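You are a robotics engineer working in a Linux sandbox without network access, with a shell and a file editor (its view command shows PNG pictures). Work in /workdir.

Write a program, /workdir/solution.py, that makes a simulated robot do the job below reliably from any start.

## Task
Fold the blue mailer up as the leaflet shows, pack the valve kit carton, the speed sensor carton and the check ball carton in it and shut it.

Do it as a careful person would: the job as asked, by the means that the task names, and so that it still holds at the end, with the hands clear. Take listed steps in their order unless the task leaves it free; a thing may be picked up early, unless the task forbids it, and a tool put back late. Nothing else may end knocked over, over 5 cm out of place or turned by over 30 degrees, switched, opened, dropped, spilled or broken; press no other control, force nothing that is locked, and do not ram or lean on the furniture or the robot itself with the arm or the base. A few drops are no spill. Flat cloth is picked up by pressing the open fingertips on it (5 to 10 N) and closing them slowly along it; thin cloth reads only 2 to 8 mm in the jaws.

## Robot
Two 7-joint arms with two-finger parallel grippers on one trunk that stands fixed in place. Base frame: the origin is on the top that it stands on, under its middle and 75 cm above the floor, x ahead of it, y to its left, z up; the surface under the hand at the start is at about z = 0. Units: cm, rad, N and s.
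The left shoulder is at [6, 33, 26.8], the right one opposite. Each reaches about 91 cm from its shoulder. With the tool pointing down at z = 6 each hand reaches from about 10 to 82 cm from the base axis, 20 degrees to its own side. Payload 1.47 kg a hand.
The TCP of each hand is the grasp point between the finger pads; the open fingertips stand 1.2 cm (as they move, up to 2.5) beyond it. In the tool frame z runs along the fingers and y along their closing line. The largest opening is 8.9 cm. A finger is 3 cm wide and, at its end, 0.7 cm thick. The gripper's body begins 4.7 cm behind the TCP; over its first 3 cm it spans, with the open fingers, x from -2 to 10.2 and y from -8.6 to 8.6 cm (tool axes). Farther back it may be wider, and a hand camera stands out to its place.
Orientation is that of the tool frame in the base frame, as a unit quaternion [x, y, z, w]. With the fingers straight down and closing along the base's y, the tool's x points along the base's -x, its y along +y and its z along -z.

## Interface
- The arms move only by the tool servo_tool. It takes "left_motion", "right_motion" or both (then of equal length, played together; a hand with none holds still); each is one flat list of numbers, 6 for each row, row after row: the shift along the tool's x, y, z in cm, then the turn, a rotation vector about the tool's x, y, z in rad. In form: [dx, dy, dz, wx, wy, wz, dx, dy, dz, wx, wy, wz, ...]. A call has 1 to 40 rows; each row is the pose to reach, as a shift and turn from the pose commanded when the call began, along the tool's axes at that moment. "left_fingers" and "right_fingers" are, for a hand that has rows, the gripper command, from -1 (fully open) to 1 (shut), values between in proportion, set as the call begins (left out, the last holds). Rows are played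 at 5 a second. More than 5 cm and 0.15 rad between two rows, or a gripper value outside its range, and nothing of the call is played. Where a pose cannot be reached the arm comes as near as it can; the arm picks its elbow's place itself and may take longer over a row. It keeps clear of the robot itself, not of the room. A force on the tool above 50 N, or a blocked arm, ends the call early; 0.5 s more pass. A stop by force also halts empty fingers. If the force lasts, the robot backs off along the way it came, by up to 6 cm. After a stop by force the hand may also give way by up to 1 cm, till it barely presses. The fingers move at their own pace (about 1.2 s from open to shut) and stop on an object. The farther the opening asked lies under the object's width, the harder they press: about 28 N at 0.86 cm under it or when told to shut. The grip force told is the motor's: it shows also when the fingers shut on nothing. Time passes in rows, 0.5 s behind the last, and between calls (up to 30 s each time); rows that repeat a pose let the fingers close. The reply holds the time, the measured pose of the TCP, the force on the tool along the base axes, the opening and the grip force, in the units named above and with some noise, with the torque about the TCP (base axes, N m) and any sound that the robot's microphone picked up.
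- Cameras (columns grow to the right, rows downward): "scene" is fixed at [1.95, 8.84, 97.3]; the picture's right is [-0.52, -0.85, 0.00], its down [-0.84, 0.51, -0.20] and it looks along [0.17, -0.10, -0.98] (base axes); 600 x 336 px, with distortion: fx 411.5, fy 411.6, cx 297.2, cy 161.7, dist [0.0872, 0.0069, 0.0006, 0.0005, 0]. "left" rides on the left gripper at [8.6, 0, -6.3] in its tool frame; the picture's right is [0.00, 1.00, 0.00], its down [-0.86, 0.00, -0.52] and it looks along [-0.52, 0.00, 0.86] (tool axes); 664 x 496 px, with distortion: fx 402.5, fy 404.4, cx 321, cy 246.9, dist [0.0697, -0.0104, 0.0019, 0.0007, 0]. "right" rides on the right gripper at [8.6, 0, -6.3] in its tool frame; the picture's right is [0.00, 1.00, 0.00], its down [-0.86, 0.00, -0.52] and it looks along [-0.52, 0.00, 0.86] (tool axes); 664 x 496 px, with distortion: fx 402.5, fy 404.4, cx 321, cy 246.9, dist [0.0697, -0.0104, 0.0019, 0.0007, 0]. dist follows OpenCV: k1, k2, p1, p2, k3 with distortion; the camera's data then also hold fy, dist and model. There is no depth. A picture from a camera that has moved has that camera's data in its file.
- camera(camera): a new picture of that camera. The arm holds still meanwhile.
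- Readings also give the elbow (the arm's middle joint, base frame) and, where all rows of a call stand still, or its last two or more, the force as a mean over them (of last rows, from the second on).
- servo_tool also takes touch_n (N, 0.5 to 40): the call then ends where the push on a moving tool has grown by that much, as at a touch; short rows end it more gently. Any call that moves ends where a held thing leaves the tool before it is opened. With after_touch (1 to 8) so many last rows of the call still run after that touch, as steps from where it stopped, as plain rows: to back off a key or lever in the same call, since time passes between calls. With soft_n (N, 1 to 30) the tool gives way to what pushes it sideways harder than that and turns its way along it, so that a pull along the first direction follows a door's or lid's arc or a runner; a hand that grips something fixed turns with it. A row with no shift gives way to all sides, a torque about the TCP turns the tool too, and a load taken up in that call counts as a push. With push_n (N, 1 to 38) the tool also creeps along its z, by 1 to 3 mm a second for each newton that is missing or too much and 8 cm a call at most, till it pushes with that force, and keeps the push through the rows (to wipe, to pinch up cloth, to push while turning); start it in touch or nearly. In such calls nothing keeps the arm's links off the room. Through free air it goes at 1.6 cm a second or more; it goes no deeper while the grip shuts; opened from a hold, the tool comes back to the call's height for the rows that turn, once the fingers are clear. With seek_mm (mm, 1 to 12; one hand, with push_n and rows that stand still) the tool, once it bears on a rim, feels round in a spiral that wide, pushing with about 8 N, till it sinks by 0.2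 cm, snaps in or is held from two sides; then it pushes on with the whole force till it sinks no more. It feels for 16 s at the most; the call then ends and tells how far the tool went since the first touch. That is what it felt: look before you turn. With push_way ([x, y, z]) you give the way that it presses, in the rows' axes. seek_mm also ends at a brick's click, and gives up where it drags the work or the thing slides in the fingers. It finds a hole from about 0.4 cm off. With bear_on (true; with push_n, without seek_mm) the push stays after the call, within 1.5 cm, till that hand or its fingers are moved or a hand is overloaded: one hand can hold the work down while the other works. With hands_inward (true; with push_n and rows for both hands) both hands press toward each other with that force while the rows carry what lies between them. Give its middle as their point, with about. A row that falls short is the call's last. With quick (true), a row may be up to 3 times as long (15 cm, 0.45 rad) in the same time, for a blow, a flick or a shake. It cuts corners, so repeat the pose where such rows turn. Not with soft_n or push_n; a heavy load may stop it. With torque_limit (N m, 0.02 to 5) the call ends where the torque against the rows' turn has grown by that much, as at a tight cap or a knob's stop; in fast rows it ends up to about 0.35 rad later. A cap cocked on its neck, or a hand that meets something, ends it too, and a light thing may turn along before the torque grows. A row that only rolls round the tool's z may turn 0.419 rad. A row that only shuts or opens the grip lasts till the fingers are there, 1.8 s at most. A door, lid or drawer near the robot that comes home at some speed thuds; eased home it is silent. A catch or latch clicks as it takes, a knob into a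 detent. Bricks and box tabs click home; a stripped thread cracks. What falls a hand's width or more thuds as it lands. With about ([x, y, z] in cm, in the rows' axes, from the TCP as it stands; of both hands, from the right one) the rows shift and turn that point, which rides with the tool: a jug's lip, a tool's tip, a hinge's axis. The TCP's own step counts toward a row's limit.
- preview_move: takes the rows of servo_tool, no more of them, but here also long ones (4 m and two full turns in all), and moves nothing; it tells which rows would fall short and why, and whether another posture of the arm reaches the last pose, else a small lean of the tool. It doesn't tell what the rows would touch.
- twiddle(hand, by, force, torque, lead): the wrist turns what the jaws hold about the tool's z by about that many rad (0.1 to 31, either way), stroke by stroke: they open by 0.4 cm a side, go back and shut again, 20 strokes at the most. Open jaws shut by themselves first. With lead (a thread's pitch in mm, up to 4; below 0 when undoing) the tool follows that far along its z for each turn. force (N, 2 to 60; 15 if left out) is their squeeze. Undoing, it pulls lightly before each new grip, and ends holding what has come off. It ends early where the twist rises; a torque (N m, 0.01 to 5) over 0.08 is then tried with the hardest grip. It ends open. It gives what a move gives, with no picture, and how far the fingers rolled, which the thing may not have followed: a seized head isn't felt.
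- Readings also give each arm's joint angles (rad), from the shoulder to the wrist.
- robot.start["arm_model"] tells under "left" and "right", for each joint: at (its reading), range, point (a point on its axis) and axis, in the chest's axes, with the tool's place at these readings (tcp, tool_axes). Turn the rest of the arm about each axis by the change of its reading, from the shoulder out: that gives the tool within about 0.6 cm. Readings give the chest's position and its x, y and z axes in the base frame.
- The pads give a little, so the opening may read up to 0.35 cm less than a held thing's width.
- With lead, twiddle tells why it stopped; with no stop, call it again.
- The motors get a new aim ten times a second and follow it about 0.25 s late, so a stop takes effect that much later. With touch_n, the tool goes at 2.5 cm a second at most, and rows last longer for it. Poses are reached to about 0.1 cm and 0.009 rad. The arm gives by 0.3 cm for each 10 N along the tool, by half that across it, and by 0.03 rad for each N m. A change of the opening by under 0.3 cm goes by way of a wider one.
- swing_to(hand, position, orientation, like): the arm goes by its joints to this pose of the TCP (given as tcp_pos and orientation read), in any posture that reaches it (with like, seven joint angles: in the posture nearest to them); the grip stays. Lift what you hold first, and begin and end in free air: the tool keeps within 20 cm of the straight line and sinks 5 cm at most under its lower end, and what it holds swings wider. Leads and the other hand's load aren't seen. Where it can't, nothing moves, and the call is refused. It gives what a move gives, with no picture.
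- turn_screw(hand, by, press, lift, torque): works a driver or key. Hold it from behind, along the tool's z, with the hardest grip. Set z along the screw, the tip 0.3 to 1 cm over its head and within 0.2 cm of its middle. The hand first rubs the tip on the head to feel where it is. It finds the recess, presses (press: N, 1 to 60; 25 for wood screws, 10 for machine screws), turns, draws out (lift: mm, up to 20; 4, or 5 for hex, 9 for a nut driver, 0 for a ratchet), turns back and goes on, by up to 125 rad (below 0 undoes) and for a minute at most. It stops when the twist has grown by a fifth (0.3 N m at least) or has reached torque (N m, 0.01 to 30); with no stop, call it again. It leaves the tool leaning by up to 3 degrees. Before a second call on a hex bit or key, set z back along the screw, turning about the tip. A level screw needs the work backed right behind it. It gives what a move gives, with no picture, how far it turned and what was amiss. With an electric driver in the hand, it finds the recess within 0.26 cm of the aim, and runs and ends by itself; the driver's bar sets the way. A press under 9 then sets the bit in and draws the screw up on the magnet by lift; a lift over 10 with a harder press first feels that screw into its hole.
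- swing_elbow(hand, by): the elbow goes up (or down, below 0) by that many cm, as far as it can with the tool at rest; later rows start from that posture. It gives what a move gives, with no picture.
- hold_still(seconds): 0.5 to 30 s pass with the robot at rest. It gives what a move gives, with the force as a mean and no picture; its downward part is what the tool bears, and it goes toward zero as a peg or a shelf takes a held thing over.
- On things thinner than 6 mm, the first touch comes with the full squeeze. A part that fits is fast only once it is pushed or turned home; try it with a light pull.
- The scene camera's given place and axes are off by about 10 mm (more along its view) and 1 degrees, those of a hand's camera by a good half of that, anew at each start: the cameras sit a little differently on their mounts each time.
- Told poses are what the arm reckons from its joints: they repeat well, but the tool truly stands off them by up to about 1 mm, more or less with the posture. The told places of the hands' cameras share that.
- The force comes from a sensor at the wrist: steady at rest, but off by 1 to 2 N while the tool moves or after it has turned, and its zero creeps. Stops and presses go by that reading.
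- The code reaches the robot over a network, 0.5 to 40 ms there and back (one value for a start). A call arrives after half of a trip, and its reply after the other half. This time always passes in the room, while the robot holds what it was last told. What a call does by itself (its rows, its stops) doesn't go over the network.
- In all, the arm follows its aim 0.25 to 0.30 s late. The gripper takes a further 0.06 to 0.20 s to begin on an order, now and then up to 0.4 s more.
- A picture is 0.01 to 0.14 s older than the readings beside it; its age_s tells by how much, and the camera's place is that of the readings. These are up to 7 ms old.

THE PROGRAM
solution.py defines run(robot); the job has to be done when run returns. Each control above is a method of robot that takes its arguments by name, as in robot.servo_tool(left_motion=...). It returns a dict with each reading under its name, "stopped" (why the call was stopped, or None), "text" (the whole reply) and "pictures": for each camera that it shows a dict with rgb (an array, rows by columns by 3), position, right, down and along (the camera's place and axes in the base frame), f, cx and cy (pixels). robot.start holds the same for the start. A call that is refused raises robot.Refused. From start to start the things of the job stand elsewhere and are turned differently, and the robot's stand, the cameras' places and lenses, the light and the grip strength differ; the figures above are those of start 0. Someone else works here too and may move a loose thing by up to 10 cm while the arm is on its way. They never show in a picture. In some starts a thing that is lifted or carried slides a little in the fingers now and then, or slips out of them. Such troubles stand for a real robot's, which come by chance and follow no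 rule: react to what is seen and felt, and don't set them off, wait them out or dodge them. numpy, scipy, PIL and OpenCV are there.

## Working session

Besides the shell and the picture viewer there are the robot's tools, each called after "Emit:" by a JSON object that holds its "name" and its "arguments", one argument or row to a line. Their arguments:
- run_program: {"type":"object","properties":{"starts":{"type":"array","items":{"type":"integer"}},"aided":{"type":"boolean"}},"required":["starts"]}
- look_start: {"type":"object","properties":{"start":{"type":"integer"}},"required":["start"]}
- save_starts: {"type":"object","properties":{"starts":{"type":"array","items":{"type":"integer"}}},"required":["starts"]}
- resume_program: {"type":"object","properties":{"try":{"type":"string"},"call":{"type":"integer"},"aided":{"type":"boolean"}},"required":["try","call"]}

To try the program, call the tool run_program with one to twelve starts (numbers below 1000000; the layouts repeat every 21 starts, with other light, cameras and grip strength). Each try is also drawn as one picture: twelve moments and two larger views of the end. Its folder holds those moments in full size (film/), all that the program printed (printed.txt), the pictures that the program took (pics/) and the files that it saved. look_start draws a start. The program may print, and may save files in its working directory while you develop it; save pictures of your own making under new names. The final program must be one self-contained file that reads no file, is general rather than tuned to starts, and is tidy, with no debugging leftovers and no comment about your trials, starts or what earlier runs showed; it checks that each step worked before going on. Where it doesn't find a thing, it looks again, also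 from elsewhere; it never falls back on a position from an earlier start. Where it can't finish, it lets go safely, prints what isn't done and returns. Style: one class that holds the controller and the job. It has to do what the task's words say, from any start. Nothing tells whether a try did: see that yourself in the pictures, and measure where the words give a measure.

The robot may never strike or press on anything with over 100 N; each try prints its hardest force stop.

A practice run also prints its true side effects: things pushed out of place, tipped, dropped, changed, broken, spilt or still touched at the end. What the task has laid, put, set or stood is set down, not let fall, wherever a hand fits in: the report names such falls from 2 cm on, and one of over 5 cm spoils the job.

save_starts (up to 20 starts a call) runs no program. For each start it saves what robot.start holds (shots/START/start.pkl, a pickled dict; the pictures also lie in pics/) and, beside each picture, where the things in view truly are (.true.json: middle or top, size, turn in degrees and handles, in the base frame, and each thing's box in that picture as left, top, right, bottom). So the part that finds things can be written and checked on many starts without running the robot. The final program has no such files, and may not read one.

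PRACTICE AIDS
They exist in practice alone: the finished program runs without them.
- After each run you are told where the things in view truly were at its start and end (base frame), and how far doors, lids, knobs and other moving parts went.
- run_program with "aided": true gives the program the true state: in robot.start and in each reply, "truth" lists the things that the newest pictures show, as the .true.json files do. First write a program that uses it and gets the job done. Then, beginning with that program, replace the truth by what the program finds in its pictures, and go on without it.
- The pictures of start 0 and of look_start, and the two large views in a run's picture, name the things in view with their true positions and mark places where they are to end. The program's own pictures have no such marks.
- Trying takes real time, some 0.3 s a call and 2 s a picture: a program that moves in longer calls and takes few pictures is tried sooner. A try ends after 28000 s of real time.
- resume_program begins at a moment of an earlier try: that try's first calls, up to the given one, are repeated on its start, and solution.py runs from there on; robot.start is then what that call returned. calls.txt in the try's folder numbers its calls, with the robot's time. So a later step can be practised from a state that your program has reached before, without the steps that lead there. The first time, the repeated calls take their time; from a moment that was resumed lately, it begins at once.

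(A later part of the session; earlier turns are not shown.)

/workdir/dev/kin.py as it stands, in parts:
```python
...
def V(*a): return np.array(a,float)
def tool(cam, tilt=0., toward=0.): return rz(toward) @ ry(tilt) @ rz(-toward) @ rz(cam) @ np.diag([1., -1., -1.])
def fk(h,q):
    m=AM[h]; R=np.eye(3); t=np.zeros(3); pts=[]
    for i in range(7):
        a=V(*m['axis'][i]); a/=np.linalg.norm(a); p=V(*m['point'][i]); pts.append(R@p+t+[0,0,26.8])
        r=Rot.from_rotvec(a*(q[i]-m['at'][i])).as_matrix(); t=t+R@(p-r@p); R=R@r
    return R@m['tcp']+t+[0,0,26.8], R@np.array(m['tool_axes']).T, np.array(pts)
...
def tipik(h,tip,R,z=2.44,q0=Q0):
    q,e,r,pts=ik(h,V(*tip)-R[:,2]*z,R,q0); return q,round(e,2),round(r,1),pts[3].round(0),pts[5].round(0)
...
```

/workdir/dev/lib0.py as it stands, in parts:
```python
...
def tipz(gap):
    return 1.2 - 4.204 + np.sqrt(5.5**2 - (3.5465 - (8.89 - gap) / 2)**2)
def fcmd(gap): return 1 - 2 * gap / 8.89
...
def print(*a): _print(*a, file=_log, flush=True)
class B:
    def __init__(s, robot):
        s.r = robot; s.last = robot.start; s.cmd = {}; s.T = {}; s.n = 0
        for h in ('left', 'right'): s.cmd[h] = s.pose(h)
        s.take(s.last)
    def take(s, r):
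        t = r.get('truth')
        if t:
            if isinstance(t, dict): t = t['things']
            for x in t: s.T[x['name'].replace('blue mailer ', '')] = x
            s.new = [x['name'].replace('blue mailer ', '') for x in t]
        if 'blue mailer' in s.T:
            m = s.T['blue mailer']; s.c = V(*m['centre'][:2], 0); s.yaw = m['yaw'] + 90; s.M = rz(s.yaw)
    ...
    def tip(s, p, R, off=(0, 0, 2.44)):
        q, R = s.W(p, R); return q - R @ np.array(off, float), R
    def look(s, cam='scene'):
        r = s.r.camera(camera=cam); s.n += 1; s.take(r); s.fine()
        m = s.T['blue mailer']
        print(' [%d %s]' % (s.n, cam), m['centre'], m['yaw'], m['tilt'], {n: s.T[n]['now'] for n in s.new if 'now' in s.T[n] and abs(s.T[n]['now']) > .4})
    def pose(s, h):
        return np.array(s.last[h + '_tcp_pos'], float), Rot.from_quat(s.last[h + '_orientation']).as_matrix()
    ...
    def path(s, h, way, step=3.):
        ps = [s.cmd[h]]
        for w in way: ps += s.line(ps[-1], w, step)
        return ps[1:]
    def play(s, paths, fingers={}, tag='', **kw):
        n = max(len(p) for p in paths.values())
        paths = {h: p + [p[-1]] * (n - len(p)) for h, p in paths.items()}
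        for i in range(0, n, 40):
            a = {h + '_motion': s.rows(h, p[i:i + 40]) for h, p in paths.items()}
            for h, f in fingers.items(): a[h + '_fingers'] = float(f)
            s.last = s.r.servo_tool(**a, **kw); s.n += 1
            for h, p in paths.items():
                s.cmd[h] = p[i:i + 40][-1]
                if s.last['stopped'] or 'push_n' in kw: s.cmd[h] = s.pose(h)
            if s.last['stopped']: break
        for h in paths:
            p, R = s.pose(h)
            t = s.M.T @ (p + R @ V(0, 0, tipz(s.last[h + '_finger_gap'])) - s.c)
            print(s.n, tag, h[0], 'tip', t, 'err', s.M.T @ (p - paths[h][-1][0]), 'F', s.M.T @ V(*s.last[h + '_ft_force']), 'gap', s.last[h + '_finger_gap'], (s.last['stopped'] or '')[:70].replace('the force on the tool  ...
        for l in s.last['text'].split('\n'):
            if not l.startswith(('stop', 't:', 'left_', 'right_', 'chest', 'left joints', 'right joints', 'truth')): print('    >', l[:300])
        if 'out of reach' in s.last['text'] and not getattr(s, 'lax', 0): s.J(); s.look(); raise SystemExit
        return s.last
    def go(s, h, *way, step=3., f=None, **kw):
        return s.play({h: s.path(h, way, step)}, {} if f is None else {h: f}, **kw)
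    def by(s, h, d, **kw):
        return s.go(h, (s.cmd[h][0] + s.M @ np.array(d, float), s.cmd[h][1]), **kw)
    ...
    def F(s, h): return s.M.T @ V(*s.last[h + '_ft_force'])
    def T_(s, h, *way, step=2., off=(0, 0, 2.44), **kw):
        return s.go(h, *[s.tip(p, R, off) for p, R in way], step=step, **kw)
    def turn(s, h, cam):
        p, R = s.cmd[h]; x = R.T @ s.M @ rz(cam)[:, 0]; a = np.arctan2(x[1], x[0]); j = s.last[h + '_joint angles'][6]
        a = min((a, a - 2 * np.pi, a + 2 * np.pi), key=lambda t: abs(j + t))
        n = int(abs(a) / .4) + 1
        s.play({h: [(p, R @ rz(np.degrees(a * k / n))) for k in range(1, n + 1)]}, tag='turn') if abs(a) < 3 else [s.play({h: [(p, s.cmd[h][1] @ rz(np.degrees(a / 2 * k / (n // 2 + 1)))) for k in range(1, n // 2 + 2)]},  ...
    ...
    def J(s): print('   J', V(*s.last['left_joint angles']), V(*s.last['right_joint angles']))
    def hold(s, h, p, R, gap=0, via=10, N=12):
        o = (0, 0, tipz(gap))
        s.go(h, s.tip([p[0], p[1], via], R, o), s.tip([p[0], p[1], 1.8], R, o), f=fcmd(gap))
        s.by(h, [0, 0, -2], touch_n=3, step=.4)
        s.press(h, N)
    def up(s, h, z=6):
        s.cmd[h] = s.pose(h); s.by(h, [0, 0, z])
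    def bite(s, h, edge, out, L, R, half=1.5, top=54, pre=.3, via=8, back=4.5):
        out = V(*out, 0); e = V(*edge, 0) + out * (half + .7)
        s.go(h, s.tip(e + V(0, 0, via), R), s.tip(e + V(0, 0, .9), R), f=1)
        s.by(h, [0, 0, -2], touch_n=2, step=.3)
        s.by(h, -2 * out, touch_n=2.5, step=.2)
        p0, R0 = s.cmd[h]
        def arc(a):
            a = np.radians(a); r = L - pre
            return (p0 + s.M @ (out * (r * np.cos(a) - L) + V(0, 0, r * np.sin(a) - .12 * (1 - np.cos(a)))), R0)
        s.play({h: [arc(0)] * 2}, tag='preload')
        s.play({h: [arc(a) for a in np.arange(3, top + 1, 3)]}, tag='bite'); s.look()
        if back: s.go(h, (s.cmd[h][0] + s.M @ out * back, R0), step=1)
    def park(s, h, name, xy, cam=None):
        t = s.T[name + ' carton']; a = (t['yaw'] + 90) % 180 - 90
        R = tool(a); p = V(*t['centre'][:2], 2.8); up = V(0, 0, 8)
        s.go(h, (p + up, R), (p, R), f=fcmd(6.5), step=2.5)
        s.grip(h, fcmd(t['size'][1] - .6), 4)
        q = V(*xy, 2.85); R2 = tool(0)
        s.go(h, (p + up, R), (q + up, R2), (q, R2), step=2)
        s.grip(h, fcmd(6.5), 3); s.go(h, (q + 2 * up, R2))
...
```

```bash
cd /workdir && python3 - <<'EOF'
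import pickle,numpy as np
np.set_printoptions(precision=2, suppress=True, linewidth=200)
P=[];C=[]
for i in range(40):
    s=pickle.load(open(f'shots/{i}/start.pkl','rb')); m=s['arm_model']
    P.append(np.r_[m['left']['point'][1],m['right']['point'][1],s['chest position'],np.array(s['chest axes'])[0]])
P=np.array(P); print(P.min(0),P.max(0),sep='\n')
import sys; sys.path.insert(0,'dev')
from kin import *
print(fk('left',np.zeros(7)))
for cam in (90,45,0,-90,-135,-180):
    print(cam, tipik('left',(38,0,0),tool(cam),q0=V(-.8,0,0,2.5,0,.5,-1-np.radians(cam)*.9)))
EOF
```

```text
[  6.    33.     0.     6.   -33.     0.    -0.02  -0.01  26.78   1.    -0.     0.  ]
[  6.    33.     0.     6.   -33.     0.     0.03   0.02  26.83   1.     0.     0.  ]
(array([ -4.08,  33.01, 115.03]), array([[-1., -0., -0.],
       [ 0., -1.,  0.],
       [-0.,  0.,  1.]]), array([[  6.  ,  33.  ,  26.8 ],
       [  6.  ,  33.  ,  26.8 ],
       [  6.01,  33.  ,  56.1 ],
       [ 11.26,  33.  ,  56.1 ],
       [  3.51,  33.  ,  90.35],
       [  3.51,  33.  ,  90.35],
       [ -4.08,  33.01, 100.05]]))
90 (array([-0.49,  1.57,  1.58,  2.17, -1.57,  1.58, -3.02]), np.float64(0.3), np.float64(0.7), array([34., 42., 27.]), array([38.,  7., 27.]))
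45 (array([ 0.69,  0.33,  0.11,  2.28, -0.07,  0.53,  1.64]), np.float64(0.0), np.float64(0.0), array([17., 23., 53.]), array([33.,  6., 27.]))
0 (array([ 0.68,  0.33,  0.12,  2.28, -0.07,  0.53,  0.85]), np.float64(0.0), np.float64(0.0), array([17., 23., 53.]), array([33.,  6., 27.]))
-90 (array([ 0.67,  0.33,  0.13,  2.28, -0.08,  0.53, -0.71]), np.float64(0.0), np.float64(0.0), array([17., 23., 53.]), array([33.,  6., 27.]))
-135 (array([ 0.4 ,  0.82,  0.64,  1.64,  2.55, -0.89,  2.06]), np.float64(0.0), np.float64(0.0), array([27., 21., 44.]), array([40., -7., 27.]))
-180 (array([ 2.09,  1.55, -1.57,  2.18,  1.57,  1.57,  3.02]), np.float64(0.71), np.float64(1.8), array([-4.,  5., 27.]), array([31.,  0., 27.]))
```

```bash
cd /workdir
sed -i "s/key=lambda t: abs(j + t))/key=lambda t: abs(j + (t if h == 'right' else -t)))/" dev/lib0.py
cp runs/017_start0/solution.py tmp/s17.py; sed -n '/^def run/,$p' tmp/s17.py | dev/x
```

```text
(no output)
```

Emit:
{"name": "resume_program", "arguments": {
  "try": "runs/014_start0",
  "call": 35,
  "aided": true
}}

```text
start 0: the program ran to its end; ended at 125 s after 33 calls; force stops 0; side effects: parts mailer is still touched; picture: runs/019_start0/film.png
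truly, at the start (base frame, cm): blue mailer middle [13.0, -0.9, 0.2], turned -92.0 degrees; valve kit carton middle [23.6, 23.8, 0.9], turned -110.0 degrees; blue mailer inside top [13.4, -0.9, 0.3], turned -92.0 degrees; speed sensor carton middle [32.5, -20.9, 0.9], turned 63.0 degrees; check ball carton middle [23.1, -22.9, 0.8], turned 168.0 degrees; leaflet middle [51.6, 3.6, 13.3], turned -95.0 degrees; blue mailer left lid wing middle [30.3, 9.1, 0.2], turned to 0.0 degrees (shut 90.0, open 0.0); blue mailer tuck flap middle [38.0, -1.7, 0.2], turned to 0.0 degrees (shut 90.0, open 0.0); blue mailer lid middle [29.9, -1.4, 0.2], turned to 0.0 degrees (shut 90.0, open 0.0); blue mailer left back ear middle [21.8, 10.2, 0.2], turned to -0.0 degrees (shut 90.0, open 0.0); blue mailer back wall middle [21.6, -1.2, 0.2], turned to -0.0 degrees (shut 90.0, open 0.0); blue mailer right lid wing middle [29.6, -11.9, 0.2], turned to 0.0 degrees (shut 90.0, open 0.0); blue mailer right back ear middle [21.0, -12.5, 0.2], turned to -0.0 degrees (shut 90.0, open 0.0); blue mailer left outer wall middle [13.4, 11.6, 0.2], turned to 0.0 degrees (shut 90.0, open 0.0); blue mailer left wall top middle [13.5, 15.1, 0.2], turned to -0.0 degrees (shut 90.0, open 0.0); blue mailer left inner wall middle [13.6, 18.5, 0.2], turned to -0.0 degrees (shut 90.0, open 0.0)
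truly, at the end (base frame, cm): blue mailer middle [9.4, -3.5, 0.2], turned -97.0 degrees; valve kit carton middle [33.0, 33.0, 0.9], turned 179.0 degrees; blue mailer inside top [9.8, -3.5, 0.3], turned -97.0 degrees; speed sensor carton middle [37.9, -29.9, 0.9], turned 0.0 degrees; check ball carton middle [30.1, -34.9, 0.8], turned -180.0 degrees; blue mailer back wall middle [17.9, -4.5, 0.2], turned to 0.0 degrees (shut 90.0, open 0.0); blue mailer right outer wall middle [7.9, -15.9, 0.2], turned to 0.0 degrees (shut 90.0, open 0.0); blue mailer right back ear middle [16.4, -15.8, 0.2], turned to 0.3 degrees (shut 90.0, open 0.0); blue mailer right wall top middle [7.5, -19.4, 0.2], turned to 0.0 degrees (shut 90.0, open 0.0); blue mailer front wall middle [0.9, -2.5, 0.2], turned to 0.1 degrees (shut 90.0, open 0.0); blue mailer right front ear middle [-0.3, -13.8, 0.2], turned to 0.1 degrees (shut 90.0, open 0.0); blue mailer lid middle [26.2, -5.5, 0.2], turned to -0.0 degrees (shut 90.0, open 0.0); blue mailer right lid wing middle [25.0, -15.9, 0.2], turned to 0.2 degrees (shut 90.0, open 0.0); blue mailer left lid wing middle [27.5, 5.0, 0.2], turned to 0.2 degrees (shut 90.0, open 0.0); blue mailer tuck flap middle [34.1, -6.4, 1.0], turned to 17.8 degrees (shut 90.0, open 0.0); blue mailer left back ear middle [19.1, 6.8, 0.2], turned to 0.2 degrees (shut 90.0, open 0.0)
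truly, parts that move: blue mailer left lid wing turns from 90 (shut) to 0 (open) degrees: 0 at the start, 0 to 0.2 on the way, 0.2 at the end; blue mailer tuck flap turns from 90 (shut) to 0 (open) degrees: 0 at the start, 0 to 18.1 on the way, 17.8 at the end; blue mailer lid turns from 90 (shut) to 0 (open) degrees: 0 at the start, 0 to 0.3 on the way, -0 at the end; blue mailer left back ear turns from 90 (shut) to 0 (open) degrees: -0 at the start, -0 to 0.2 on the way, 0.2 at the end; blue mailer back wall turns from 90 (shut) to 0 (open) degrees: -0 at the start, -0.1 to -0 on the way, 0 at the end; blue mailer right lid wing turns from 90 (shut) to 0 (open) degrees: 0 at the start, 0 to 0.2 on the way, 0.2 at the end; blue mailer right back ear turns from 90 (shut) to 0 (open) degrees: -0 at the start, -0 to 0.3 on the way, 0.3 at the end; blue mailer left outer wall turns from 90 (shut) to 0 (open) degrees: 0 at the start, 0 to 0 on the way, 0 at the end
```

```bash
cd /workdir && dev/l "cut -c1-130" | tail -n +6; python3 dev/m.py - 3 1 1:
```

```text
4  l tip [22.01 18.   16.02] err [0.01 0.01 0.  ] F [ 0.4 -0.6  0.5] gap 0.0 
5 turn l tip [21.99 17.99 16.02] err [-0.01 -0.02  0.  ] F [ 0.4 -0.5  0.8] gap 0.0 
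6 turn l tip [21.99 18.02 15.99] err [-0.01  0.03 -0.03] F [-0.1 -0.1 -0.1] gap 0.0 
7  r tip [13.01 -0.04  1.79] err [ 0.   -0.04 -0.01] F [ 0.1 -0.1 -0.3] gap 0.0 
8  r tip [13.   -0.01  0.79] err [-0.01 -0.01  0.99] F [ 0.3 -0.1  1.4] gap 0.0 stopped in row 4 (right hand): the force on the to
9 press r tip [13.01 -0.04  0.75] err [ 0.02 -0.02 -0.04] F [-2.26 -7.61 21.1 ] gap 0.0 
10  l tip [29.08  8.06 14.02] err [0.08 0.06 0.  ] F [-0.1 -0.  -0.4] gap 0.0 
11  l tip [30.02  2.04  0.93] err [0.02 0.05 0.01] F [0.2 0.1 0.1] gap 0.0 
12  l tip [30.06  2.03  0.04] err [0.06 0.04 1.12] F [-0.4 -0.1  0.1] gap 0.0 stopped in row 5 (left hand): the force on the tool 
13  l tip [29.36  2.04  0.08] err [1.3  0.02 0.04] F [ 0.5 -0.1  0. ] gap 0.0 stopped in row 6 (left hand): the force on the tool 
14 preload l tip [29.36  2.06  0.09] err [0.29 0.01 0.01] F [4.3  0.72 0.  ] gap 0.0 
15 bite l tip [25.92  2.04  4.83] err [ 0.   -0.01 -0.02] F [0.2 0.1 0. ] gap 0.0 
 [16 scene] [8.8, -3.7, 0.2] -90.0 0 {'tuck flap': 17.9}
17  l tip [28.12  1.8   4.26] err [-0.01 -0.03 -0.09] F [-0.4 -0.   0.1] gap 0.0 
18  l tip [28.12  1.81  8.31] err [-0.02 -0.01 -0.04] F [ 0.2  0.1 -0.1] gap 0.0 
 [19 scene] [8.8, -3.7, 0.2] -90.0 0 {'tuck flap': 17.9}
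20  r tip [13.23 -0.25  3.18] err [ 0.18 -0.21 -0.57] F [-0.1  0.2 -0.1] gap 0.0 
21  r tip [ 3.13 -5.2   1.18] err [ 0.11 -0.19 -0.62] F [ 0.1 -0.1  0.2] gap 0.0 
22  r tip [ 3.13 -5.14  0.7 ] err [ 0.12 -0.13  0.9 ] F [-0.2 -0.4  1.2] gap 0.0 stopped in row 3 (right hand): the force on the t
23 press r tip [ 3.15 -5.11  0.65] err [ 0.02  0.03 -0.05] F [ 0.22 -5.8  14.3 ] gap 0.0 
24  l tip [26.3   6.03  0.66] err [-0.    0.01 -0.04] F [0.69 1.7  0.1 ] gap 0.0 
 [25 scene] [9.2, -3.5, 0.2] -95.0 0 {'tuck flap': 18.1}
26  l tip [23.14  6.01 10.94] err [-0.1  -0.   -0.07] F [ 0.02 -0.2  -0.4 ] gap 0.0 
 [27 scene] [9.4, -3.5, 0.2] -97.0 0 {'tuck flap': 17.8}
28  l tip [15.63  6.05 18.5 ] err [-0.08  0.04 -0.06] F [-0.06 -0.31 -0.3 ] gap 0.0 
 [29 scene] [9.4, -3.5, 0.2] -97.0 0 {}
30  l tip [ 5.38  6.03 21.22] err [-0.04  0.02 -0.09] F [ 0.12 -0.19 -0.1 ] gap 0.0 
 [31 scene] [9.4, -3.5, 0.2] -97.0 0 {}
   J [ 2.23 -1.27 -0.84  2.71 -0.88  1.23 -1.32] [ 1.01 -0.31  0.54  3.04 -0.31  0.37 -1.32]
32  l tip [21.14  5.98 13.89] err [-0.05 -0.04 -0.06] F [-0.17 -0.22 -0.3 ] gap 0.0 
 [33 scene] [9.4, -3.5, 0.2] -97.0 0 {'tuck flap': 17.8}
runs/019_start0 8 (1800, 1008)
```

```bash
cd /workdir && python3 - <<'EOF'
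s=open('dev/lib0.py').read()
i=s.index("    def bite(s"); j=s.index("    def park(s")
new='''    def bite(s, h, edge, out, L, R, half=1.5, top=80, pre=.3, via=8):
        out = V(*out, 0); e = V(*edge, 0) + out * (half + .7)
        s.go(h, s.tip(e + V(0, 0, via), R), s.tip(e + V(0, 0, .9), R), f=1)
        s.by(h, [0, 0, -2], touch_n=2, step=.3)
        s.by(h, -2 * out, touch_n=2.5, step=.2)
        p0, R0 = s.cmd[h]
        def at(d, z): return p0 + s.M @ (out * d + V(0, 0, z)), R0
        def arc(a): a = np.radians(a); return at(L * (np.cos(a) - 1) - pre - .3 * np.sin(a), .92 * L * np.sin(a))
        s.play({h: [arc(0)] * 2 + [arc(a) for a in np.arange(4, 33, 4)]}, tag='bite'); s.look()
        s.play({h: [at(.2, 2.6), at(.8, 2), at(.8, 1), at(.6, .15), at(.4, .15)]}); s.look()
        def arc(a): a = np.radians(a); return at(L * (np.cos(a) - 1) + .15 * np.sin(a), max(.15, L * np.sin(a) - 1.3 + .5 * min(a, 1)))
        s.play({h: [arc(a) for a in np.arange(10, top + 1, 5)]}, tag='bite2'); s.look()
'''
open('dev/lib0.py','w').write(s[:i]+new+s[j:])
EOF
dev/x <<'EOF'
def run(robot):
    b = B(robot); b.look()
    b.hold('right', [13, -3], tool(180, 20, 180), gap=4, via=3, N=20)
    b.T_('left', ([29, 8, 14], tool(180)))
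    b.bite('left', [27.8, 3], (1, 0), 5.6, tool(180), top=80)
    b.by('left', [4.5, 0, 1]); b.by('left', [0, 0, 4]); b.look()
    b.up('right', 3); b.hold('right', [3, -5.5], tool(180, 15, 180), gap=4, via=3, N=20)
    R = tool(180, 48, 90)
    b.T_('left', ([26.3, 12, 8], R), ([26.3, 9.5, .7], R), ([26.3, 6, .7], R), step=1.5); b.look()
    def peg(a):
        r = 20.6 - .5 * min(1, a / 20); t = np.radians(a)
        return [5.4 + r * np.cos(t), 6 - min(1, a / 20), .7 + r * np.sin(t)], tool(180, 48 - 28 * min(1, a / 90), 90)
    for a0 in (0, 25, 50, 75):
        b.T_('left', *[peg(a) for a in range(a0 + 5, a0 + 26, 5)]); b.look()
    b.J()
    b.T_('left', *[peg(a) for a in range(95, 39, -5)]); b.look()
EOF
sed -n 40,43p runs/019_start0/calls.txt
```

```text
40 85.3 s servo_tool
41 87.3 s servo_tool
42 88.7 s servo_tool
43 90.1 s servo_tool
```

Emit:
{"name": "resume_program", "arguments": {
  "try": "runs/019_start0",
  "call": 41,
  "aided": true
}}

```text
start 0: the program ran to its end; ended at 129 s after 33 calls; force stops 0; side effects: parts mailer is still touched; picture: runs/020_start0/film.png
truly, at the start (base frame, cm): blue mailer middle [13.0, -0.9, 0.2], turned -92.0 degrees; valve kit carton middle [23.6, 23.8, 0.9], turned -110.0 degrees; blue mailer inside top [13.4, -0.9, 0.3], turned -92.0 degrees; speed sensor carton middle [32.5, -20.9, 0.9], turned 63.0 degrees; check ball carton middle [23.1, -22.9, 0.8], turned 168.0 degrees; leaflet middle [51.6, 3.6, 13.3], turned -95.0 degrees; blue mailer left lid wing middle [30.3, 9.1, 0.2], turned to 0.0 degrees (shut 90.0, open 0.0); blue mailer tuck flap middle [38.0, -1.7, 0.2], turned to 0.0 degrees (shut 90.0, open 0.0); blue mailer lid middle [29.9, -1.4, 0.2], turned to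 0.0 degrees (shut 90.0, open 0.0); blue mailer left back ear middle [21.8, 10.2, 0.2], turned to -0.0 degrees (shut 90.0, open 0.0); blue mailer back wall middle [21.6, -1.2, 0.2], turned to -0.0 degrees (shut 90.0, open 0.0); blue mailer right lid wing middle [29.6, -11.9, 0.2], turned to 0.0 degrees (shut 90.0, open 0.0); blue mailer right back ear middle [21.0, -12.5, 0.2], turned to -0.0 degrees (shut 90.0, open 0.0); blue mailer left outer wall middle [13.4, 11.6, 0.2], turned to 0.0 degrees (shut 90.0, open 0.0); blue mailer left wall top middle [13.5, 15.1, 0.2], turned to -0.0 degrees (shut 90.0, open 0.0); blue mailer left inner wall middle [13.6, 18.5, 0.2], turned to -0.0 degrees (shut 90.0, open 0.0)
truly, at the end (base frame, cm): blue mailer middle [9.3, -4.0, 0.2], turned -94.0 degrees; valve kit carton middle [33.0, 33.0, 0.9], turned 179.0 degrees; blue mailer inside top [9.7, -4.1, 0.3], turned -94.0 degrees; speed sensor carton middle [37.9, -29.9, 0.9], turned 0.0 degrees; check ball carton middle [30.1, -34.9, 0.8], turned -180.0 degrees; blue mailer right outer wall middle [8.4, -16.5, 0.2], turned to 0.1 degrees (shut 90.0, open 0.0); blue mailer back wall middle [17.9, -4.7, 0.2], turned to 0.0 degrees (shut 90.0, open 0.0); blue mailer right back ear middle [16.9, -16.0, 0.2], turned to 1.1 degrees (shut 90.0, open 0.0); blue mailer right wall top middle [8.1, -20.0, 0.2], turned to 0.0 degrees (shut 90.0, open 0.0); blue mailer front wall middle [0.8, -3.4, 0.2], turned to 0.1 degrees (shut 90.0, open 0.0); blue mailer right front ear middle [0.1, -14.7, 0.2], turned to 0.1 degrees (shut 90.0, open 0.0); blue mailer right inner wall middle [7.9, -23.4, 0.2], turned to 0.0 degrees (shut 90.0, open 0.0); blue mailer lid middle [26.2, -5.3, 0.2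], turned to -0.0 degrees (shut 90.0, open 0.0); blue mailer right lid wing middle [25.5, -15.8, 0.2], turned to 0.4 degrees (shut 90.0, open 0.0); blue mailer left lid wing middle [27.0, 5.2, 0.2], turned to 0.1 degrees (shut 90.0, open 0.0); blue mailer tuck flap middle [34.2, -5.9, 0.7], turned to 12.3 degrees (shut 90.0, open 0.0)
truly, parts that move: blue mailer left lid wing turns from 90 (shut) to 0 (open) degrees: 0 at the start, 0 to 0.1 on the way, 0.1 at the end; blue mailer tuck flap turns from 90 (shut) to 0 (open) degrees: 0 at the start, 0 to 12.3 on the way, 12.3 at the end; blue mailer lid turns from 90 (shut) to 0 (open) degrees: 0 at the start, 0 to 8.6 on the way, -0 at the end; blue mailer left back ear turns from 90 (shut) to 0 (open) degrees: -0 at the start, -0 to 0.5 on the way, 0.4 at the end; blue mailer back wall turns from 90 (shut) to 0 (open) degrees: -0 at the start, -0.1 to -0 on the way, 0 at the end; blue mailer right lid wing turns from 90 (shut) to 0 (open) degrees: 0 at the start, 0 to 0.4 on the way, 0.4 at the end; blue mailer right back ear turns from 90 (shut) to 0 (open) degrees: -0 at the start, -0 to 1.1 on the way, 1.1 at the end; blue mailer left outer wall turns from 90 (shut) to 0 (open) degrees: 0 at the start, 0 to 0.1 on the way, 0.1 at the end
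```

```bash
cd /workdir && dev/l "cut -c1-130" | tail -n +6; python3 dev/m.py - 3 1 4:
```

```text
4 press r tip [12.99 -2.8   0.75] err [ 0.01  0.1  -0.11] F [-4.27 -5.22 22.3 ] gap 4.2 
5  l tip [29.08  8.08 14.  ] err [ 0.09  0.08 -0.02] F [-0.1 -0.1 -0.2] gap 0.0 
6  l tip [30.04  3.04  0.86] err [ 0.04  0.05 -0.06] F [-0.1 -0.1 -0.2] gap 0.0 
7  l tip [30.04  3.01  0.05] err [0.04 0.02 1.13] F [0. 0. 0.] gap 0.0 stopped in row 5 (left hand): the force on the tool changed
8  l tip [29.37  3.1   0.09] err [1.33 0.1  0.04] F [ 0.5  0.1 -0.1] gap 0.0 stopped in row 6 (left hand): the force on the tool c
9 bite l tip [28.93  3.36  2.82] err [ 0.83  0.24 -0.  ] F [12.28  4.27  1.3 ] gap 0.0 
 [10 scene] [8.9, -3.9, 0.2] -90.0 0 {'lid': 8.6, 'tuck flap': 4.2, 'right back ear': 0.7}
11  l tip [29.93  2.79  0.15] err [-0.01 -0.06 -0.09] F [-0.  -0.1  0.1] gap 0.0 
 [12 scene] [8.9, -3.9, 0.2] -90.0 0 {'tuck flap': 0.7, 'right back ear': 0.7}
13 bite2 l tip [25.06  2.77  4.71] err [-0.01 -0.05 -0.09] F [ 0.3 -0.1 -0.1] gap 0.0 
 [14 scene] [8.6, -4.2, 0.2] -88.0 0 {'lid': 0.6, 'tuck flap': 12.0, 'right back ear': 1.1, 'left back ear': 0.5}
15  l tip [29.88  2.47  5.76] err [ 0.01 -0.04 -0.04] F [0.01 0.3  0.  ] gap 0.0 
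16  l tip [29.83  2.36  9.71] err [-0.04 -0.15 -0.09] F [ 0.   0.1 -0.1] gap 0.0 
 [17 scene] [8.6, -4.2, 0.2] -88.0 0 {'lid': 0.6, 'right back ear': 1.1, 'tuck flap': 12.0, 'left back ear': 0.5}
18  r tip [13.31 -2.94  2.12] err [ 0.18 -0.09 -1.61] F [0.11 0.4  0.2 ] gap 4.0 stopped in row 2 (right hand): the held thing lef
19  r tip [ 2.93 -5.55  1.81] err [-0.07 -0.04  0.01] F [0.3  0.09 0.  ] gap 4.0 
20  r tip [ 2.95 -5.55  0.7 ] err [-0.05 -0.04  0.9 ] F [-0.71 -0.48  1.4 ] gap 4.0 stopped in row 5 (right hand): the force on th
21 press r tip [ 2.94 -5.44  0.63] err [ 0.    0.12 -0.08] F [-0.56 -5.69 18.8 ] gap 4.2 
22  l tip [26.35  6.02  0.65] err [ 0.05  0.   -0.05] F [2.1  3.44 0.4 ] gap 0.0 
 [23 scene] [9.2, -4.0, 0.2] -93.0 0 {'right back ear': 1.1, 'tuck flap': 12.1}
24  l tip [23.48  4.87  9.12] err [-0.14 -0.14 -0.09] F [-0.19 -0.21 -0.4 ] gap 0.0 
 [25 scene] [9.3, -4.0, 0.2] -94.0 0 {'right back ear': 1.1, 'tuck flap': 12.3}
26  l tip [18.28  4.9  16.04] err [-0.05 -0.1  -0.08] F [-0.18 -0.31 -0.1 ] gap 0.0 
 [27 scene] [9.3, -4.0, 0.2] -94.0 0 {'right back ear': 1.1, 'tuck flap': 12.3}
28  l tip [10.57  4.83 20.11] err [-0.02 -0.17 -0.02] F [ 0.11 -0.19 -0.2 ] gap 0.0 
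 [29 scene] [9.3, -4.0, 0.2] -94.0 0 {'right back ear': 1.1}
30  l tip [ 1.92  4.86 20.46] err [-0.   -0.15 -0.05] F [-0.1  -0.01 -0.1 ] gap 0.0 
 [31 scene] [9.3, -4.0, 0.2] -94.0 0 {'right back ear': 1.1}
   J [ 2.37 -1.25 -0.83  2.73 -0.93  1.22 -1.12] [ 1.06 -0.33  0.49  3.06 -0.28  0.37 -1.37]
32  l tip [20.77  4.85 13.55] err [-0.02 -0.16 -0.09] F [ 0.1   0.01 -0.4 ] gap 0.0 
 [33 scene] [9.3, -4.0, 0.2] -94.0 0 {'right back ear': 1.1, 'tuck flap': 12.3}
runs/020_start0 11 (1800, 1008)
```

```bash
cd /workdir && sed -n '/^def run/,$p' solution.py | sed "s/b.hold('right', \[13, -3\], tool(180, 20, 180), gap=4, via=3, N=20)/b.hold('right', [16, -4], tool(180, 12, 180), gap=3, via=3, N=20)/; s/\[27.8, 3\]/[27.8, 4]/" > tmp/r.py
python3 - <<'EOF'
s=open('dev/lib0.py').read()
s=s.replace("""        s.cmd[h] = s.pose(h); s.by(h, [0, 0, z])
""","""        s.cmd[h] = s.pose(h); q = (s.cmd[h][0] + V(0, 0, z), s.cmd[h][1])
        if s.go(h, q)['stopped']: s.go(h, q)
""")
open('dev/lib0.py','w').write(s)
EOF
dev/x < tmp/r.py
```

```text
(no output)
```

Emit:
{"name": "resume_program", "arguments": {
  "try": "runs/019_start0",
  "call": 41,
  "aided": true
}}

```text
start 0: the program ran to its end; ended at 132 s after 34 calls; force stops 0; side effects: parts mailer is still touched; picture: runs/021_start0/film.png
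truly, at the start (base frame, cm): blue mailer middle [13.0, -0.9, 0.2], turned -92.0 degrees; valve kit carton middle [23.6, 23.8, 0.9], turned -110.0 degrees; blue mailer inside top [13.4, -0.9, 0.3], turned -92.0 degrees; speed sensor carton middle [32.5, -20.9, 0.9], turned 63.0 degrees; check ball carton middle [23.1, -22.9, 0.8], turned 168.0 degrees; leaflet middle [51.6, 3.6, 13.3], turned -95.0 degrees; blue mailer left lid wing middle [30.3, 9.1, 0.2], turned to 0.0 degrees (shut 90.0, open 0.0); blue mailer tuck flap middle [38.0, -1.7, 0.2], turned to 0.0 degrees (shut 90.0, open 0.0); blue mailer lid middle [29.9, -1.4, 0.2], turned to 0.0 degrees (shut 90.0, open 0.0); blue mailer left back ear middle [21.8, 10.2, 0.2], turned to -0.0 degrees (shut 90.0, open 0.0); blue mailer back wall middle [21.6, -1.2, 0.2], turned to -0.0 degrees (shut 90.0, open 0.0); blue mailer right lid wing middle [29.6, -11.9, 0.2], turned to 0.0 degrees (shut 90.0, open 0.0); blue mailer right back ear middle [21.0, -12.5, 0.2], turned to -0.0 degrees (shut 90.0, open 0.0); blue mailer left outer wall middle [13.4, 11.6, 0.2], turned to 0.0 degrees (shut 90.0, open 0.0); blue mailer left wall top middle [13.5, 15.1, 0.2], turned to -0.0 degrees (shut 90.0, open 0.0); blue mailer left inner wall middle [13.6, 18.5, 0.2], turned to -0.0 degrees (shut 90.0, open 0.0)
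truly, at the end (base frame, cm): blue mailer middle [9.3, -3.7, 0.2], turned -93.0 degrees; valve kit carton middle [33.0, 33.0, 0.9], turned 179.0 degrees; blue mailer inside top [9.7, -3.7, 0.3], turned -93.0 degrees; speed sensor carton middle [37.9, -29.9, 0.9], turned 0.0 degrees; check ball carton middle [30.1, -34.9, 0.8], turned -180.0 degrees; blue mailer right outer wall middle [8.7, -16.2, 0.2], turned to 0.0 degrees (shut 90.0, open 0.0); blue mailer back wall middle [17.9, -4.2, 0.2], turned to 0.0 degrees (shut 90.0, open 0.0); blue mailer right back ear middle [17.2, -15.5, 0.2], turned to 0.2 degrees (shut 90.0, open 0.0); blue mailer right wall top middle [8.5, -19.7, 0.2], turned to 0.0 degrees (shut 90.0, open 0.0); blue mailer front wall middle [0.8, -3.3, 0.2], turned to 0.1 degrees (shut 90.0, open 0.0); blue mailer right front ear middle [0.4, -14.6, 0.2], turned to 0.1 degrees (shut 90.0, open 0.0); blue mailer right inner wall middle [8.3, -23.1, 0.2], turned to 0.0 degrees (shut 90.0, open 0.0); blue mailer right lid wing middle [25.7, -15.1, 0.2], turned to 0.3 degrees (shut 90.0, open 0.0); blue mailer lid middle [26.3, -4.6, 0.2], turned to -0.0 degrees (shut 90.0, open 0.0); blue mailer left lid wing middle [26.8, 5.9, 0.2], turned to 0.1 degrees (shut 90.0, open 0.0); blue mailer tuck flap middle [34.3, -5.0, 0.2], turned to 0.0 degrees (shut 90.0, open 0.0)
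truly, parts that move: blue mailer left lid wing turns from 90 (shut) to 0 (open) degrees: 0 at the start, 0 to 0.1 on the way, 0.1 at the end; blue mailer tuck flap turns from 90 (shut) to 0 (open) degrees: 0 at the start, 0 to 0.2 on the way, 0 at the end; blue mailer lid turns from 90 (shut) to 0 (open) degrees: 0 at the start, 0 to 0.1 on the way, -0 at the end; blue mailer left back ear turns from 90 (shut) to 0 (open) degrees: -0 at the start, -0 to 0.2 on the way, 0.2 at the end; blue mailer back wall turns from 90 (shut) to 0 (open) degrees: -0 at the start, -0 to -0 on the way, 0 at the end; blue mailer right lid wing turns from 90 (shut) to 0 (open) degrees: 0 at the start, 0 to 0.3 on the way, 0.3 at the end; blue mailer right back ear turns from 90 (shut) to 0 (open) degrees: -0 at the start, -0 to 0.2 on the way, 0.2 at the end; blue mailer left outer wall turns from 90 (shut) to 0 (open) degrees: 0 at the start, 0 to 0 on the way, 0 at the end
```

```bash
cd /workdir && dev/l "cut -c1-120" | tail -n +8; python3 dev/m.py - 3 1 4:
```

```text
6  l tip [30.04  4.08  0.9 ] err [ 0.04  0.09 -0.02] F [0.2 0.  0. ] gap 0.0 
7  l tip [30.08  4.07  0.05] err [0.08 0.08 1.13] F [-0.3 -0.   0.1] gap 0.0 stopped in row 5 (left hand): the force on 
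8  l tip [29.36  4.13  0.07] err [1.28 0.06 0.02] F [ 0.5  0.1 -0.1] gap 0.0 stopped in row 6 (left hand): the force on 
9 bite l tip [28.01  4.09  2.78] err [-0.04 -0.04 -0.02] F [-0.2 -0.1 -0.1] gap 0.0 
 [10 scene] [8.9, -3.9, 0.2] -90.0 0 {}
11  l tip [29.86  3.78  0.14] err [-0.04 -0.1  -0.08] F [ 0.2 -0.   0.3] gap 0.0 
 [12 scene] [8.9, -3.9, 0.2] -90.0 0 {}
13 bite2 l tip [25.03  3.88  4.69] err [ 0.01 -0.   -0.09] F [ 0.1 -0.   0. ] gap 0.0 
 [14 scene] [8.9, -3.9, 0.2] -90.0 0 {}
15  l tip [29.52  3.81  5.72] err [ 0.03 -0.08 -0.06] F [-0.1 -0.2  0.2] gap 0.0 
16  l tip [29.44  3.83  9.72] err [-0.06 -0.05 -0.06] F [-0.1  0.1  0. ] gap 0.0 
 [17 scene] [8.9, -3.9, 0.2] -90.0 0 {}
18  r tip [16.15 -3.92  1.8 ] err [ 0.14 -0.07 -1.76] F [0.4 0.8 0.6] gap 3.0 stopped in row 2 (right hand): the held th
19  r tip [15.87 -3.91  3.49] err [-0.12 -0.04 -0.07] F [ 0.3  0.1 -0.2] gap 3.0 
20  r tip [ 2.87 -5.54  1.78] err [-0.14 -0.04 -0.02] F [0.2 0.1 0.1] gap 4.0 
21  r tip [ 2.85 -5.59  0.72] err [-0.15 -0.09  0.92] F [-0.5  0.   0.9] gap 4.0 stopped in row 4 (right hand): the forc
22 press r tip [ 2.86 -5.5   0.62] err [ 0.03  0.11 -0.11] F [-0.43 -6.   19.2 ] gap 4.2 
23  l tip [26.21  5.98  0.65] err [-0.08 -0.03 -0.06] F [-0.81 -1.4   2.2 ] gap 0.0 
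 [24 scene] [9.3, -3.7, 0.2] -93.0 0 {}
25  l tip [23.67  4.96  9.19] err [ 0.06 -0.04 -0.03] F [-0.09 -0.2  -0.3 ] gap 0.0 
 [26 scene] [9.3, -3.7, 0.2] -93.0 0 {}
27  l tip [18.26  4.98 16.04] err [-0.07 -0.02 -0.08] F [-0.08 -0.3  -0.4 ] gap 0.0 
 [28 scene] [9.3, -3.7, 0.2] -93.0 0 {}
29  l tip [10.58  4.98 20.1 ] err [-0.03 -0.02 -0.03] F [ 0.11 -0.19 -0.2 ] gap 0.0 
 [30 scene] [9.3, -3.7, 0.2] -93.0 0 {}
31  l tip [ 1.91  4.92 20.44] err [-0.01 -0.08 -0.07] F [ 0.1  -0.09 -0.2 ] gap 0.0 
 [32 scene] [9.3, -3.7, 0.2] -93.0 0 {}
   J [ 2.33 -1.23 -0.8   2.75 -0.9   1.2  -1.11] [ 1.05 -0.32  0.49  3.05 -0.29  0.38 -1.35]
33  l tip [20.79  4.93 13.5 ] err [-0.01 -0.08 -0.14] F [-0.19 -0.11 -0.1 ] gap 0.0 
 [34 scene] [9.3, -3.7, 0.2] -93.0 0 {}
runs/021_start0 11 (1800, 1008)
```

```bash
cd /workdir && python3 - <<'EOF'
s=open('dev/lib0.py').read()
s=s.replace("""        for h in paths:
            p, R = s.pose(h)
""","""        for h in (paths if tag or s.loud else []):
            p, R = s.pose(h)
""").replace("class B:\n","class B:\n    loud = 0\n")
open('dev/lib0.py','w').write(s)
EOF
dev/x <<'EOF'
def run(robot):
    b = B(robot); b.look()
    b.hold('right', [16, -5], tool(180, 12, 180), gap=0, via=3, N=28); b.look()
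    L = 5.6
    def trial(name, R, gap, off, pre, da):
        o = V(0, 0, tipz(gap)) + off
        b.go('left', b.tip([28.4, 4, 3], R, o), b.tip([28.4, 4, .9], R, o), f=fcmd(gap))
        b.by('left', [0, 0, -2], touch_n=2, step=.3)
        b.by('left', [-2, 0, 0], touch_n=2.5, step=.2)
        p0, R0 = b.cmd['left']; t0 = b.M.T @ (p0 + R0 @ o - b.c)
        arc = lambda a: (p0 + b.M @ V(L * (np.cos(np.radians(a)) - 1) - pre, 0, L * np.sin(np.radians(a))), R0)
        out = []
        for ps in ([arc(0)] * 2, [arc(a) for a in np.arange(da, 9.1, da)], [arc(9)] * 8):
            b.play({'left': ps}); F = b.F('left'); z = b.pose('left')[0][2] - p0[2]
            b.take(b.r.camera(camera='left')); b.n += 1
            out.append('F %.1f %.1f z %.2f a %.1f x %.1f' % (F[0], F[2], z, b.T['tuck flap']['now'], b.T['tuck flap']['pivot'][0]))
        print(name, pre, da, t0, ' | '.join(out))
        b.by('left', [1.5 + pre, 0, 0]); b.by('left', [0, 0, 2]); b.look()
    b.T_('left', ([29, 8, 14], tool(180)))
    for pre, da in ((.3, 1), (.3, 3), (.6, 1), (.6, 3), (.9, 3)):
        trial('side', tool(180), 0, V(1.5, 0, 0), pre, da)
    b.T_('left', ([27, 10, 14], tool(180))); b.turn('left', -90)
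    b.T_('left', ([27, 14, 14], tool(-90))); b.turn('left', 0); b.turn('left', 90)
    R = tool(90, 2.5, 0); sg = np.sign((R.T @ V(1, 0, 0))[1])
    for pre, da in ((.3, 1), (.3, 3), (.6, 3)):
        trial('pad', R, 8.89, V(0, sg * 4.445, 0), pre, da)
EOF
```

```text
(no output)
```

Emit:
{"name": "resume_program", "arguments": {
  "try": "runs/019_start0",
  "call": 41,
  "aided": true
}}

```text
start 0: the program ran to its end; ended at 189 s after 107 calls; force stops 0; side effects: parts mailer lid is still touched; picture: runs/022_start0/film.png
truly, at the start (base frame, cm): blue mailer middle [13.0, -0.9, 0.2], turned -92.0 degrees; valve kit carton middle [23.6, 23.8, 0.9], turned -110.0 degrees; blue mailer inside top [13.4, -0.9, 0.3], turned -92.0 degrees; speed sensor carton middle [32.5, -20.9, 0.9], turned 63.0 degrees; check ball carton middle [23.1, -22.9, 0.8], turned 168.0 degrees; leaflet middle [51.6, 3.6, 13.3], turned -95.0 degrees; blue mailer left lid wing middle [30.3, 9.1, 0.2], turned to 0.0 degrees (shut 90.0, open 0.0); blue mailer tuck flap middle [38.0, -1.7, 0.2], turned to 0.0 degrees (shut 90.0, open 0.0); blue mailer lid middle [29.9, -1.4, 0.2], turned to 0.0 degrees (shut 90.0, open 0.0); blue mailer left back ear middle [21.8, 10.2, 0.2], turned to -0.0 degrees (shut 90.0, open 0.0); blue mailer back wall middle [21.6, -1.2, 0.2], turned to -0.0 degrees (shut 90.0, open 0.0); blue mailer right lid wing middle [29.6, -11.9, 0.2], turned to 0.0 degrees (shut 90.0, open 0.0); blue mailer right back ear middle [21.0, -12.5, 0.2], turned to -0.0 degrees (shut 90.0, open 0.0); blue mailer left outer wall middle [13.4, 11.6, 0.2], turned to 0.0 degrees (shut 90.0, open 0.0); blue mailer left wall top middle [13.5, 15.1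, 0.2], turned to -0.0 degrees (shut 90.0, open 0.0); blue mailer left inner wall middle [13.6, 18.5, 0.2], turned to -0.0 degrees (shut 90.0, open 0.0)
truly, at the end (base frame, cm): blue mailer middle [8.7, -4.4, 0.2], turned -87.0 degrees; valve kit carton middle [33.0, 33.0, 0.9], turned 179.0 degrees; blue mailer inside top [9.1, -4.3, 0.3], turned -87.0 degrees; speed sensor carton middle [37.9, -29.9, 0.9], turned 0.0 degrees; blue mailer tuck flap middle [33.7, -3.0, 0.2], turned to 0.1 degrees (shut 90.0, open 0.0); blue mailer lid middle [25.6, -3.4, 0.1], turned to 0.1 degrees (shut 90.0, open 0.0); blue mailer right lid wing middle [26.2, -13.9, 0.2], turned to 0.6 degrees (shut 90.0, open 0.0); blue mailer back wall middle [17.3, -3.9, 0.2], turned to -0.1 degrees (shut 90.0, open 0.0); blue mailer right back ear middle [17.7, -15.3, 0.2], turned to 0.6 degrees (shut 90.0, open 0.0); blue mailer left lid wing middle [25.1, 7.1, 0.2], turned to 0.1 degrees (shut 90.0, open 0.0); blue mailer right outer wall middle [9.4, -16.8, 0.2], turned to 0.0 degrees (shut 90.0, open 0.0); leaflet middle [51.6, 3.6, 13.3], turned -95.0 degrees; blue mailer left back ear middle [16.5, 7.5, 0.2], turned to 0.2 degrees (shut 90.0, open 0.0); blue mailer right wall top middle [9.6, -20.3, 0.2], turned to 0.0 degrees (shut 90.0, open 0.0); blue mailer right inner wall middle [9.8, -23.7, 0.2], turned to -0.0 degrees (shut 90.0, open 0.0); blue mailer left outer wall middle [8.0, 8.1, 0.2], turned to -0.1 degrees (shut 90.0, open 0.0)
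truly, parts that move: blue mailer left lid wing turns from 90 (shut) to 0 (open) degrees: 0 at the start, 0 to 0.1 on the way, 0.1 at the end; blue mailer tuck flap turns from 90 (shut) to 0 (open) degrees: 0 at the start, 0 to 9.5 on the way, 0.1 at the end; blue mailer lid turns from 90 (shut) to 0 (open) degrees: 0 at the start, 0 to 0.1 on the way, 0.1 at the end; blue mailer left back ear turns from 90 (shut) to 0 (open) degrees: -0 at the start, -0 to 0.2 on the way, 0.2 at the end; blue mailer back wall turns from 90 (shut) to 0 (open) degrees: -0 at the start, -0.1 to -0 on the way, -0.1 at the end; blue mailer right lid wing turns from 90 (shut) to 0 (open) degrees: 0 at the start, 0 to 0.6 on the way, 0.6 at the end; blue mailer right back ear turns from 90 (shut) to 0 (open) degrees: -0 at the start, -0 to 0.6 on the way, 0.6 at the end; blue mailer left outer wall turns from 90 (shut) to 0 (open) degrees: 0 at the start, -0.1 to 0 on the way, -0.1 at the end
```

```bash
cd /workdir && dev/l "cut -c1-190"
```

```text
/workdir/runs/022_start0
07:13:53
 [1 scene] [9.0, -3.8, 0.2] -90.0 0 {}
4 press r tip [15.98 -4.84  0.56] err [ 0.05  0.02 -0.05] F [-3.06 -6.82 22.8 ] gap 0.0 
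 [5 scene] [9.1, -3.7, 0.2] -90.0 0 {'right lid wing': 0.6, 'right back ear': 0.5}
side 0.3 1 [27.88  4.1   0.07] F 4.3 0.1 z 0.02 a 0.5 x 31.3 | F 4.5 -1.8 z 0.77 a 8.1 x 31.3 | F 4.2 -1.5 z 0.80 a 8.1 x 31.3
 [18 scene] [9.1, -3.7, 0.2] -90.0 0 {'right lid wing': 0.6, 'right back ear': 0.5}
side 0.3 3 [27.85  3.99  0.1 ] F 4.5 -0.2 z 0.01 a 0.7 x 31.3 | F 4.9 -2.0 z 0.78 a 8.5 x 31.2 | F 4.8 -1.7 z 0.78 a 8.5 x 31.2
 [30 scene] [9.1, -3.8, 0.2] -90.0 0 {'right lid wing': 0.6, 'right back ear': 0.5}
side 0.6 1 [27.85  4.01  0.06] F 7.4 0.0 z 0.03 a 0.6 x 31.2 | F 7.0 -1.8 z 0.76 a 8.1 x 31.1 | F 7.1 -1.6 z 0.76 a 8.1 x 31.1
 [42 scene] [9.0, -3.9, 0.2] -89.0 0 {'right lid wing': 0.6, 'right back ear': 0.5}
side 0.6 3 [27.87  3.98  0.08] F 8.0 0.1 z 0.03 a 0.6 x 31.1 | F 7.2 -1.4 z 0.75 a 8.0 x 31.1 | F 7.0 -1.3 z 0.75 a 8.0 x 31.1
 [54 scene] [8.9, -4.0, 0.2] -89.0 0 {'right lid wing': 0.6, 'right back ear': 0.5}
side 0.9 3 [27.88  3.96  0.06] F 10.5 0.5 z 0.02 a 0.7 x 31.0 | F 10.2 -1.4 z 0.83 a 8.7 x 30.9 | F 10.3 -1.3 z 0.84 a 8.8 x 30.9
 [66 scene] [8.8, -4.2, 0.2] -88.0 0 {'right lid wing': 0.6, 'right back ear': 0.5}
68 turn l tip [26.97 10.07 13.96] err [-0.03  0.07 -0.06] F [-0.12 -0.4   0.9 ] gap 0.0 
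70 turn l tip [26.96 14.11 13.92] err [-0.03  0.1  -0.1 ] F [-0.32 -0.59  1.3 ] gap 0.0 
71 turn l tip [26.97 14.12 13.91] err [-0.02  0.13 -0.11] F [ 0.4  -0.02  0.9 ] gap 0.0 
pad 0.3 1 [27.84  4.04  0.1 ] F 4.6 0.2 z 0.00 a 0.8 x 30.9 | F 5.4 -1.6 z 0.86 a 9.2 x 30.9 | F 5.4 -1.6 z 0.86 a 9.2 x 30.9
 [83 scene] [8.8, -4.2, 0.2] -88.0 0 {'right lid wing': 0.6, 'right back ear': 0.6}
pad 0.3 3 [27.81  4.    0.09] F 6.4 -0.4 z 0.06 a 1.3 x 30.9 | F 6.0 -1.5 z 0.81 a 8.7 x 30.9 | F 5.9 -1.5 z 0.81 a 8.7 x 30.9
 [95 scene] [8.8, -4.2, 0.2] -87.0 0 {'right lid wing': 0.6, 'right back ear': 0.6}
pad 0.6 3 [27.82  4.01  0.1 ] F 8.4 0.0 z 0.09 a 1.7 x 30.9 | F 7.7 -1.4 z 0.84 a 9.3 x 30.9 | F 7.3 -1.7 z 0.87 a 9.5 x 30.8
 [107 scene] [8.7, -4.4, 0.2] -87.0 0 {'right lid wing': 0.6, 'right back ear': 0.6}
```

```bash
cd /workdir
python3 - <<'EOF'
s=open('dev/lib0.py').read()
s=s.replace("top=80, pre=.3, via=8","top=80, pre=.7, via=8")
s=s.replace("""at(L * (np.cos(a) - 1) - pre - .3 * np.sin(a), .92 * L * np.sin(a))
        s.play({h: [arc(0)] * 2 + [arc(a) for a in np.arange(4, 33, 4)]}, tag='bite'); s.look()
        s.play({h: [at(.2, 2.6), at(.8, 2), at(.8, 1), at(.6, .15), at(.4, .15)]}); s.look()""","""at((L - pre) * np.cos(a) - L, (L - pre) * np.sin(a))
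        s.play({h: [arc(0)] * 2}, tag='pre')
        s.play({h: [arc(a) for a in (2, 5, 9, 13, 17, 21, 25, 29, 33)]}, tag='bite'); s.look()
        s.play({h: [at(-.4, 3), at(.8, 3), at(.8, 1.5), at(.8, .15), at(.4, .15)]}); s.look()""")
open('dev/lib0.py','w').write(s)
EOF
sed -i "s/b.hold('right', \[16, -4\], tool(180, 12, 180), gap=3, via=3, N=20)/b.hold('right', [16, -3], tool(180, 12, 180), gap=0, via=3, N=28)/; s/\[27.8, 4\]/[27.8, 3]/" tmp/r.py; dev/x < tmp/r.py
```

```text
(no output)
```

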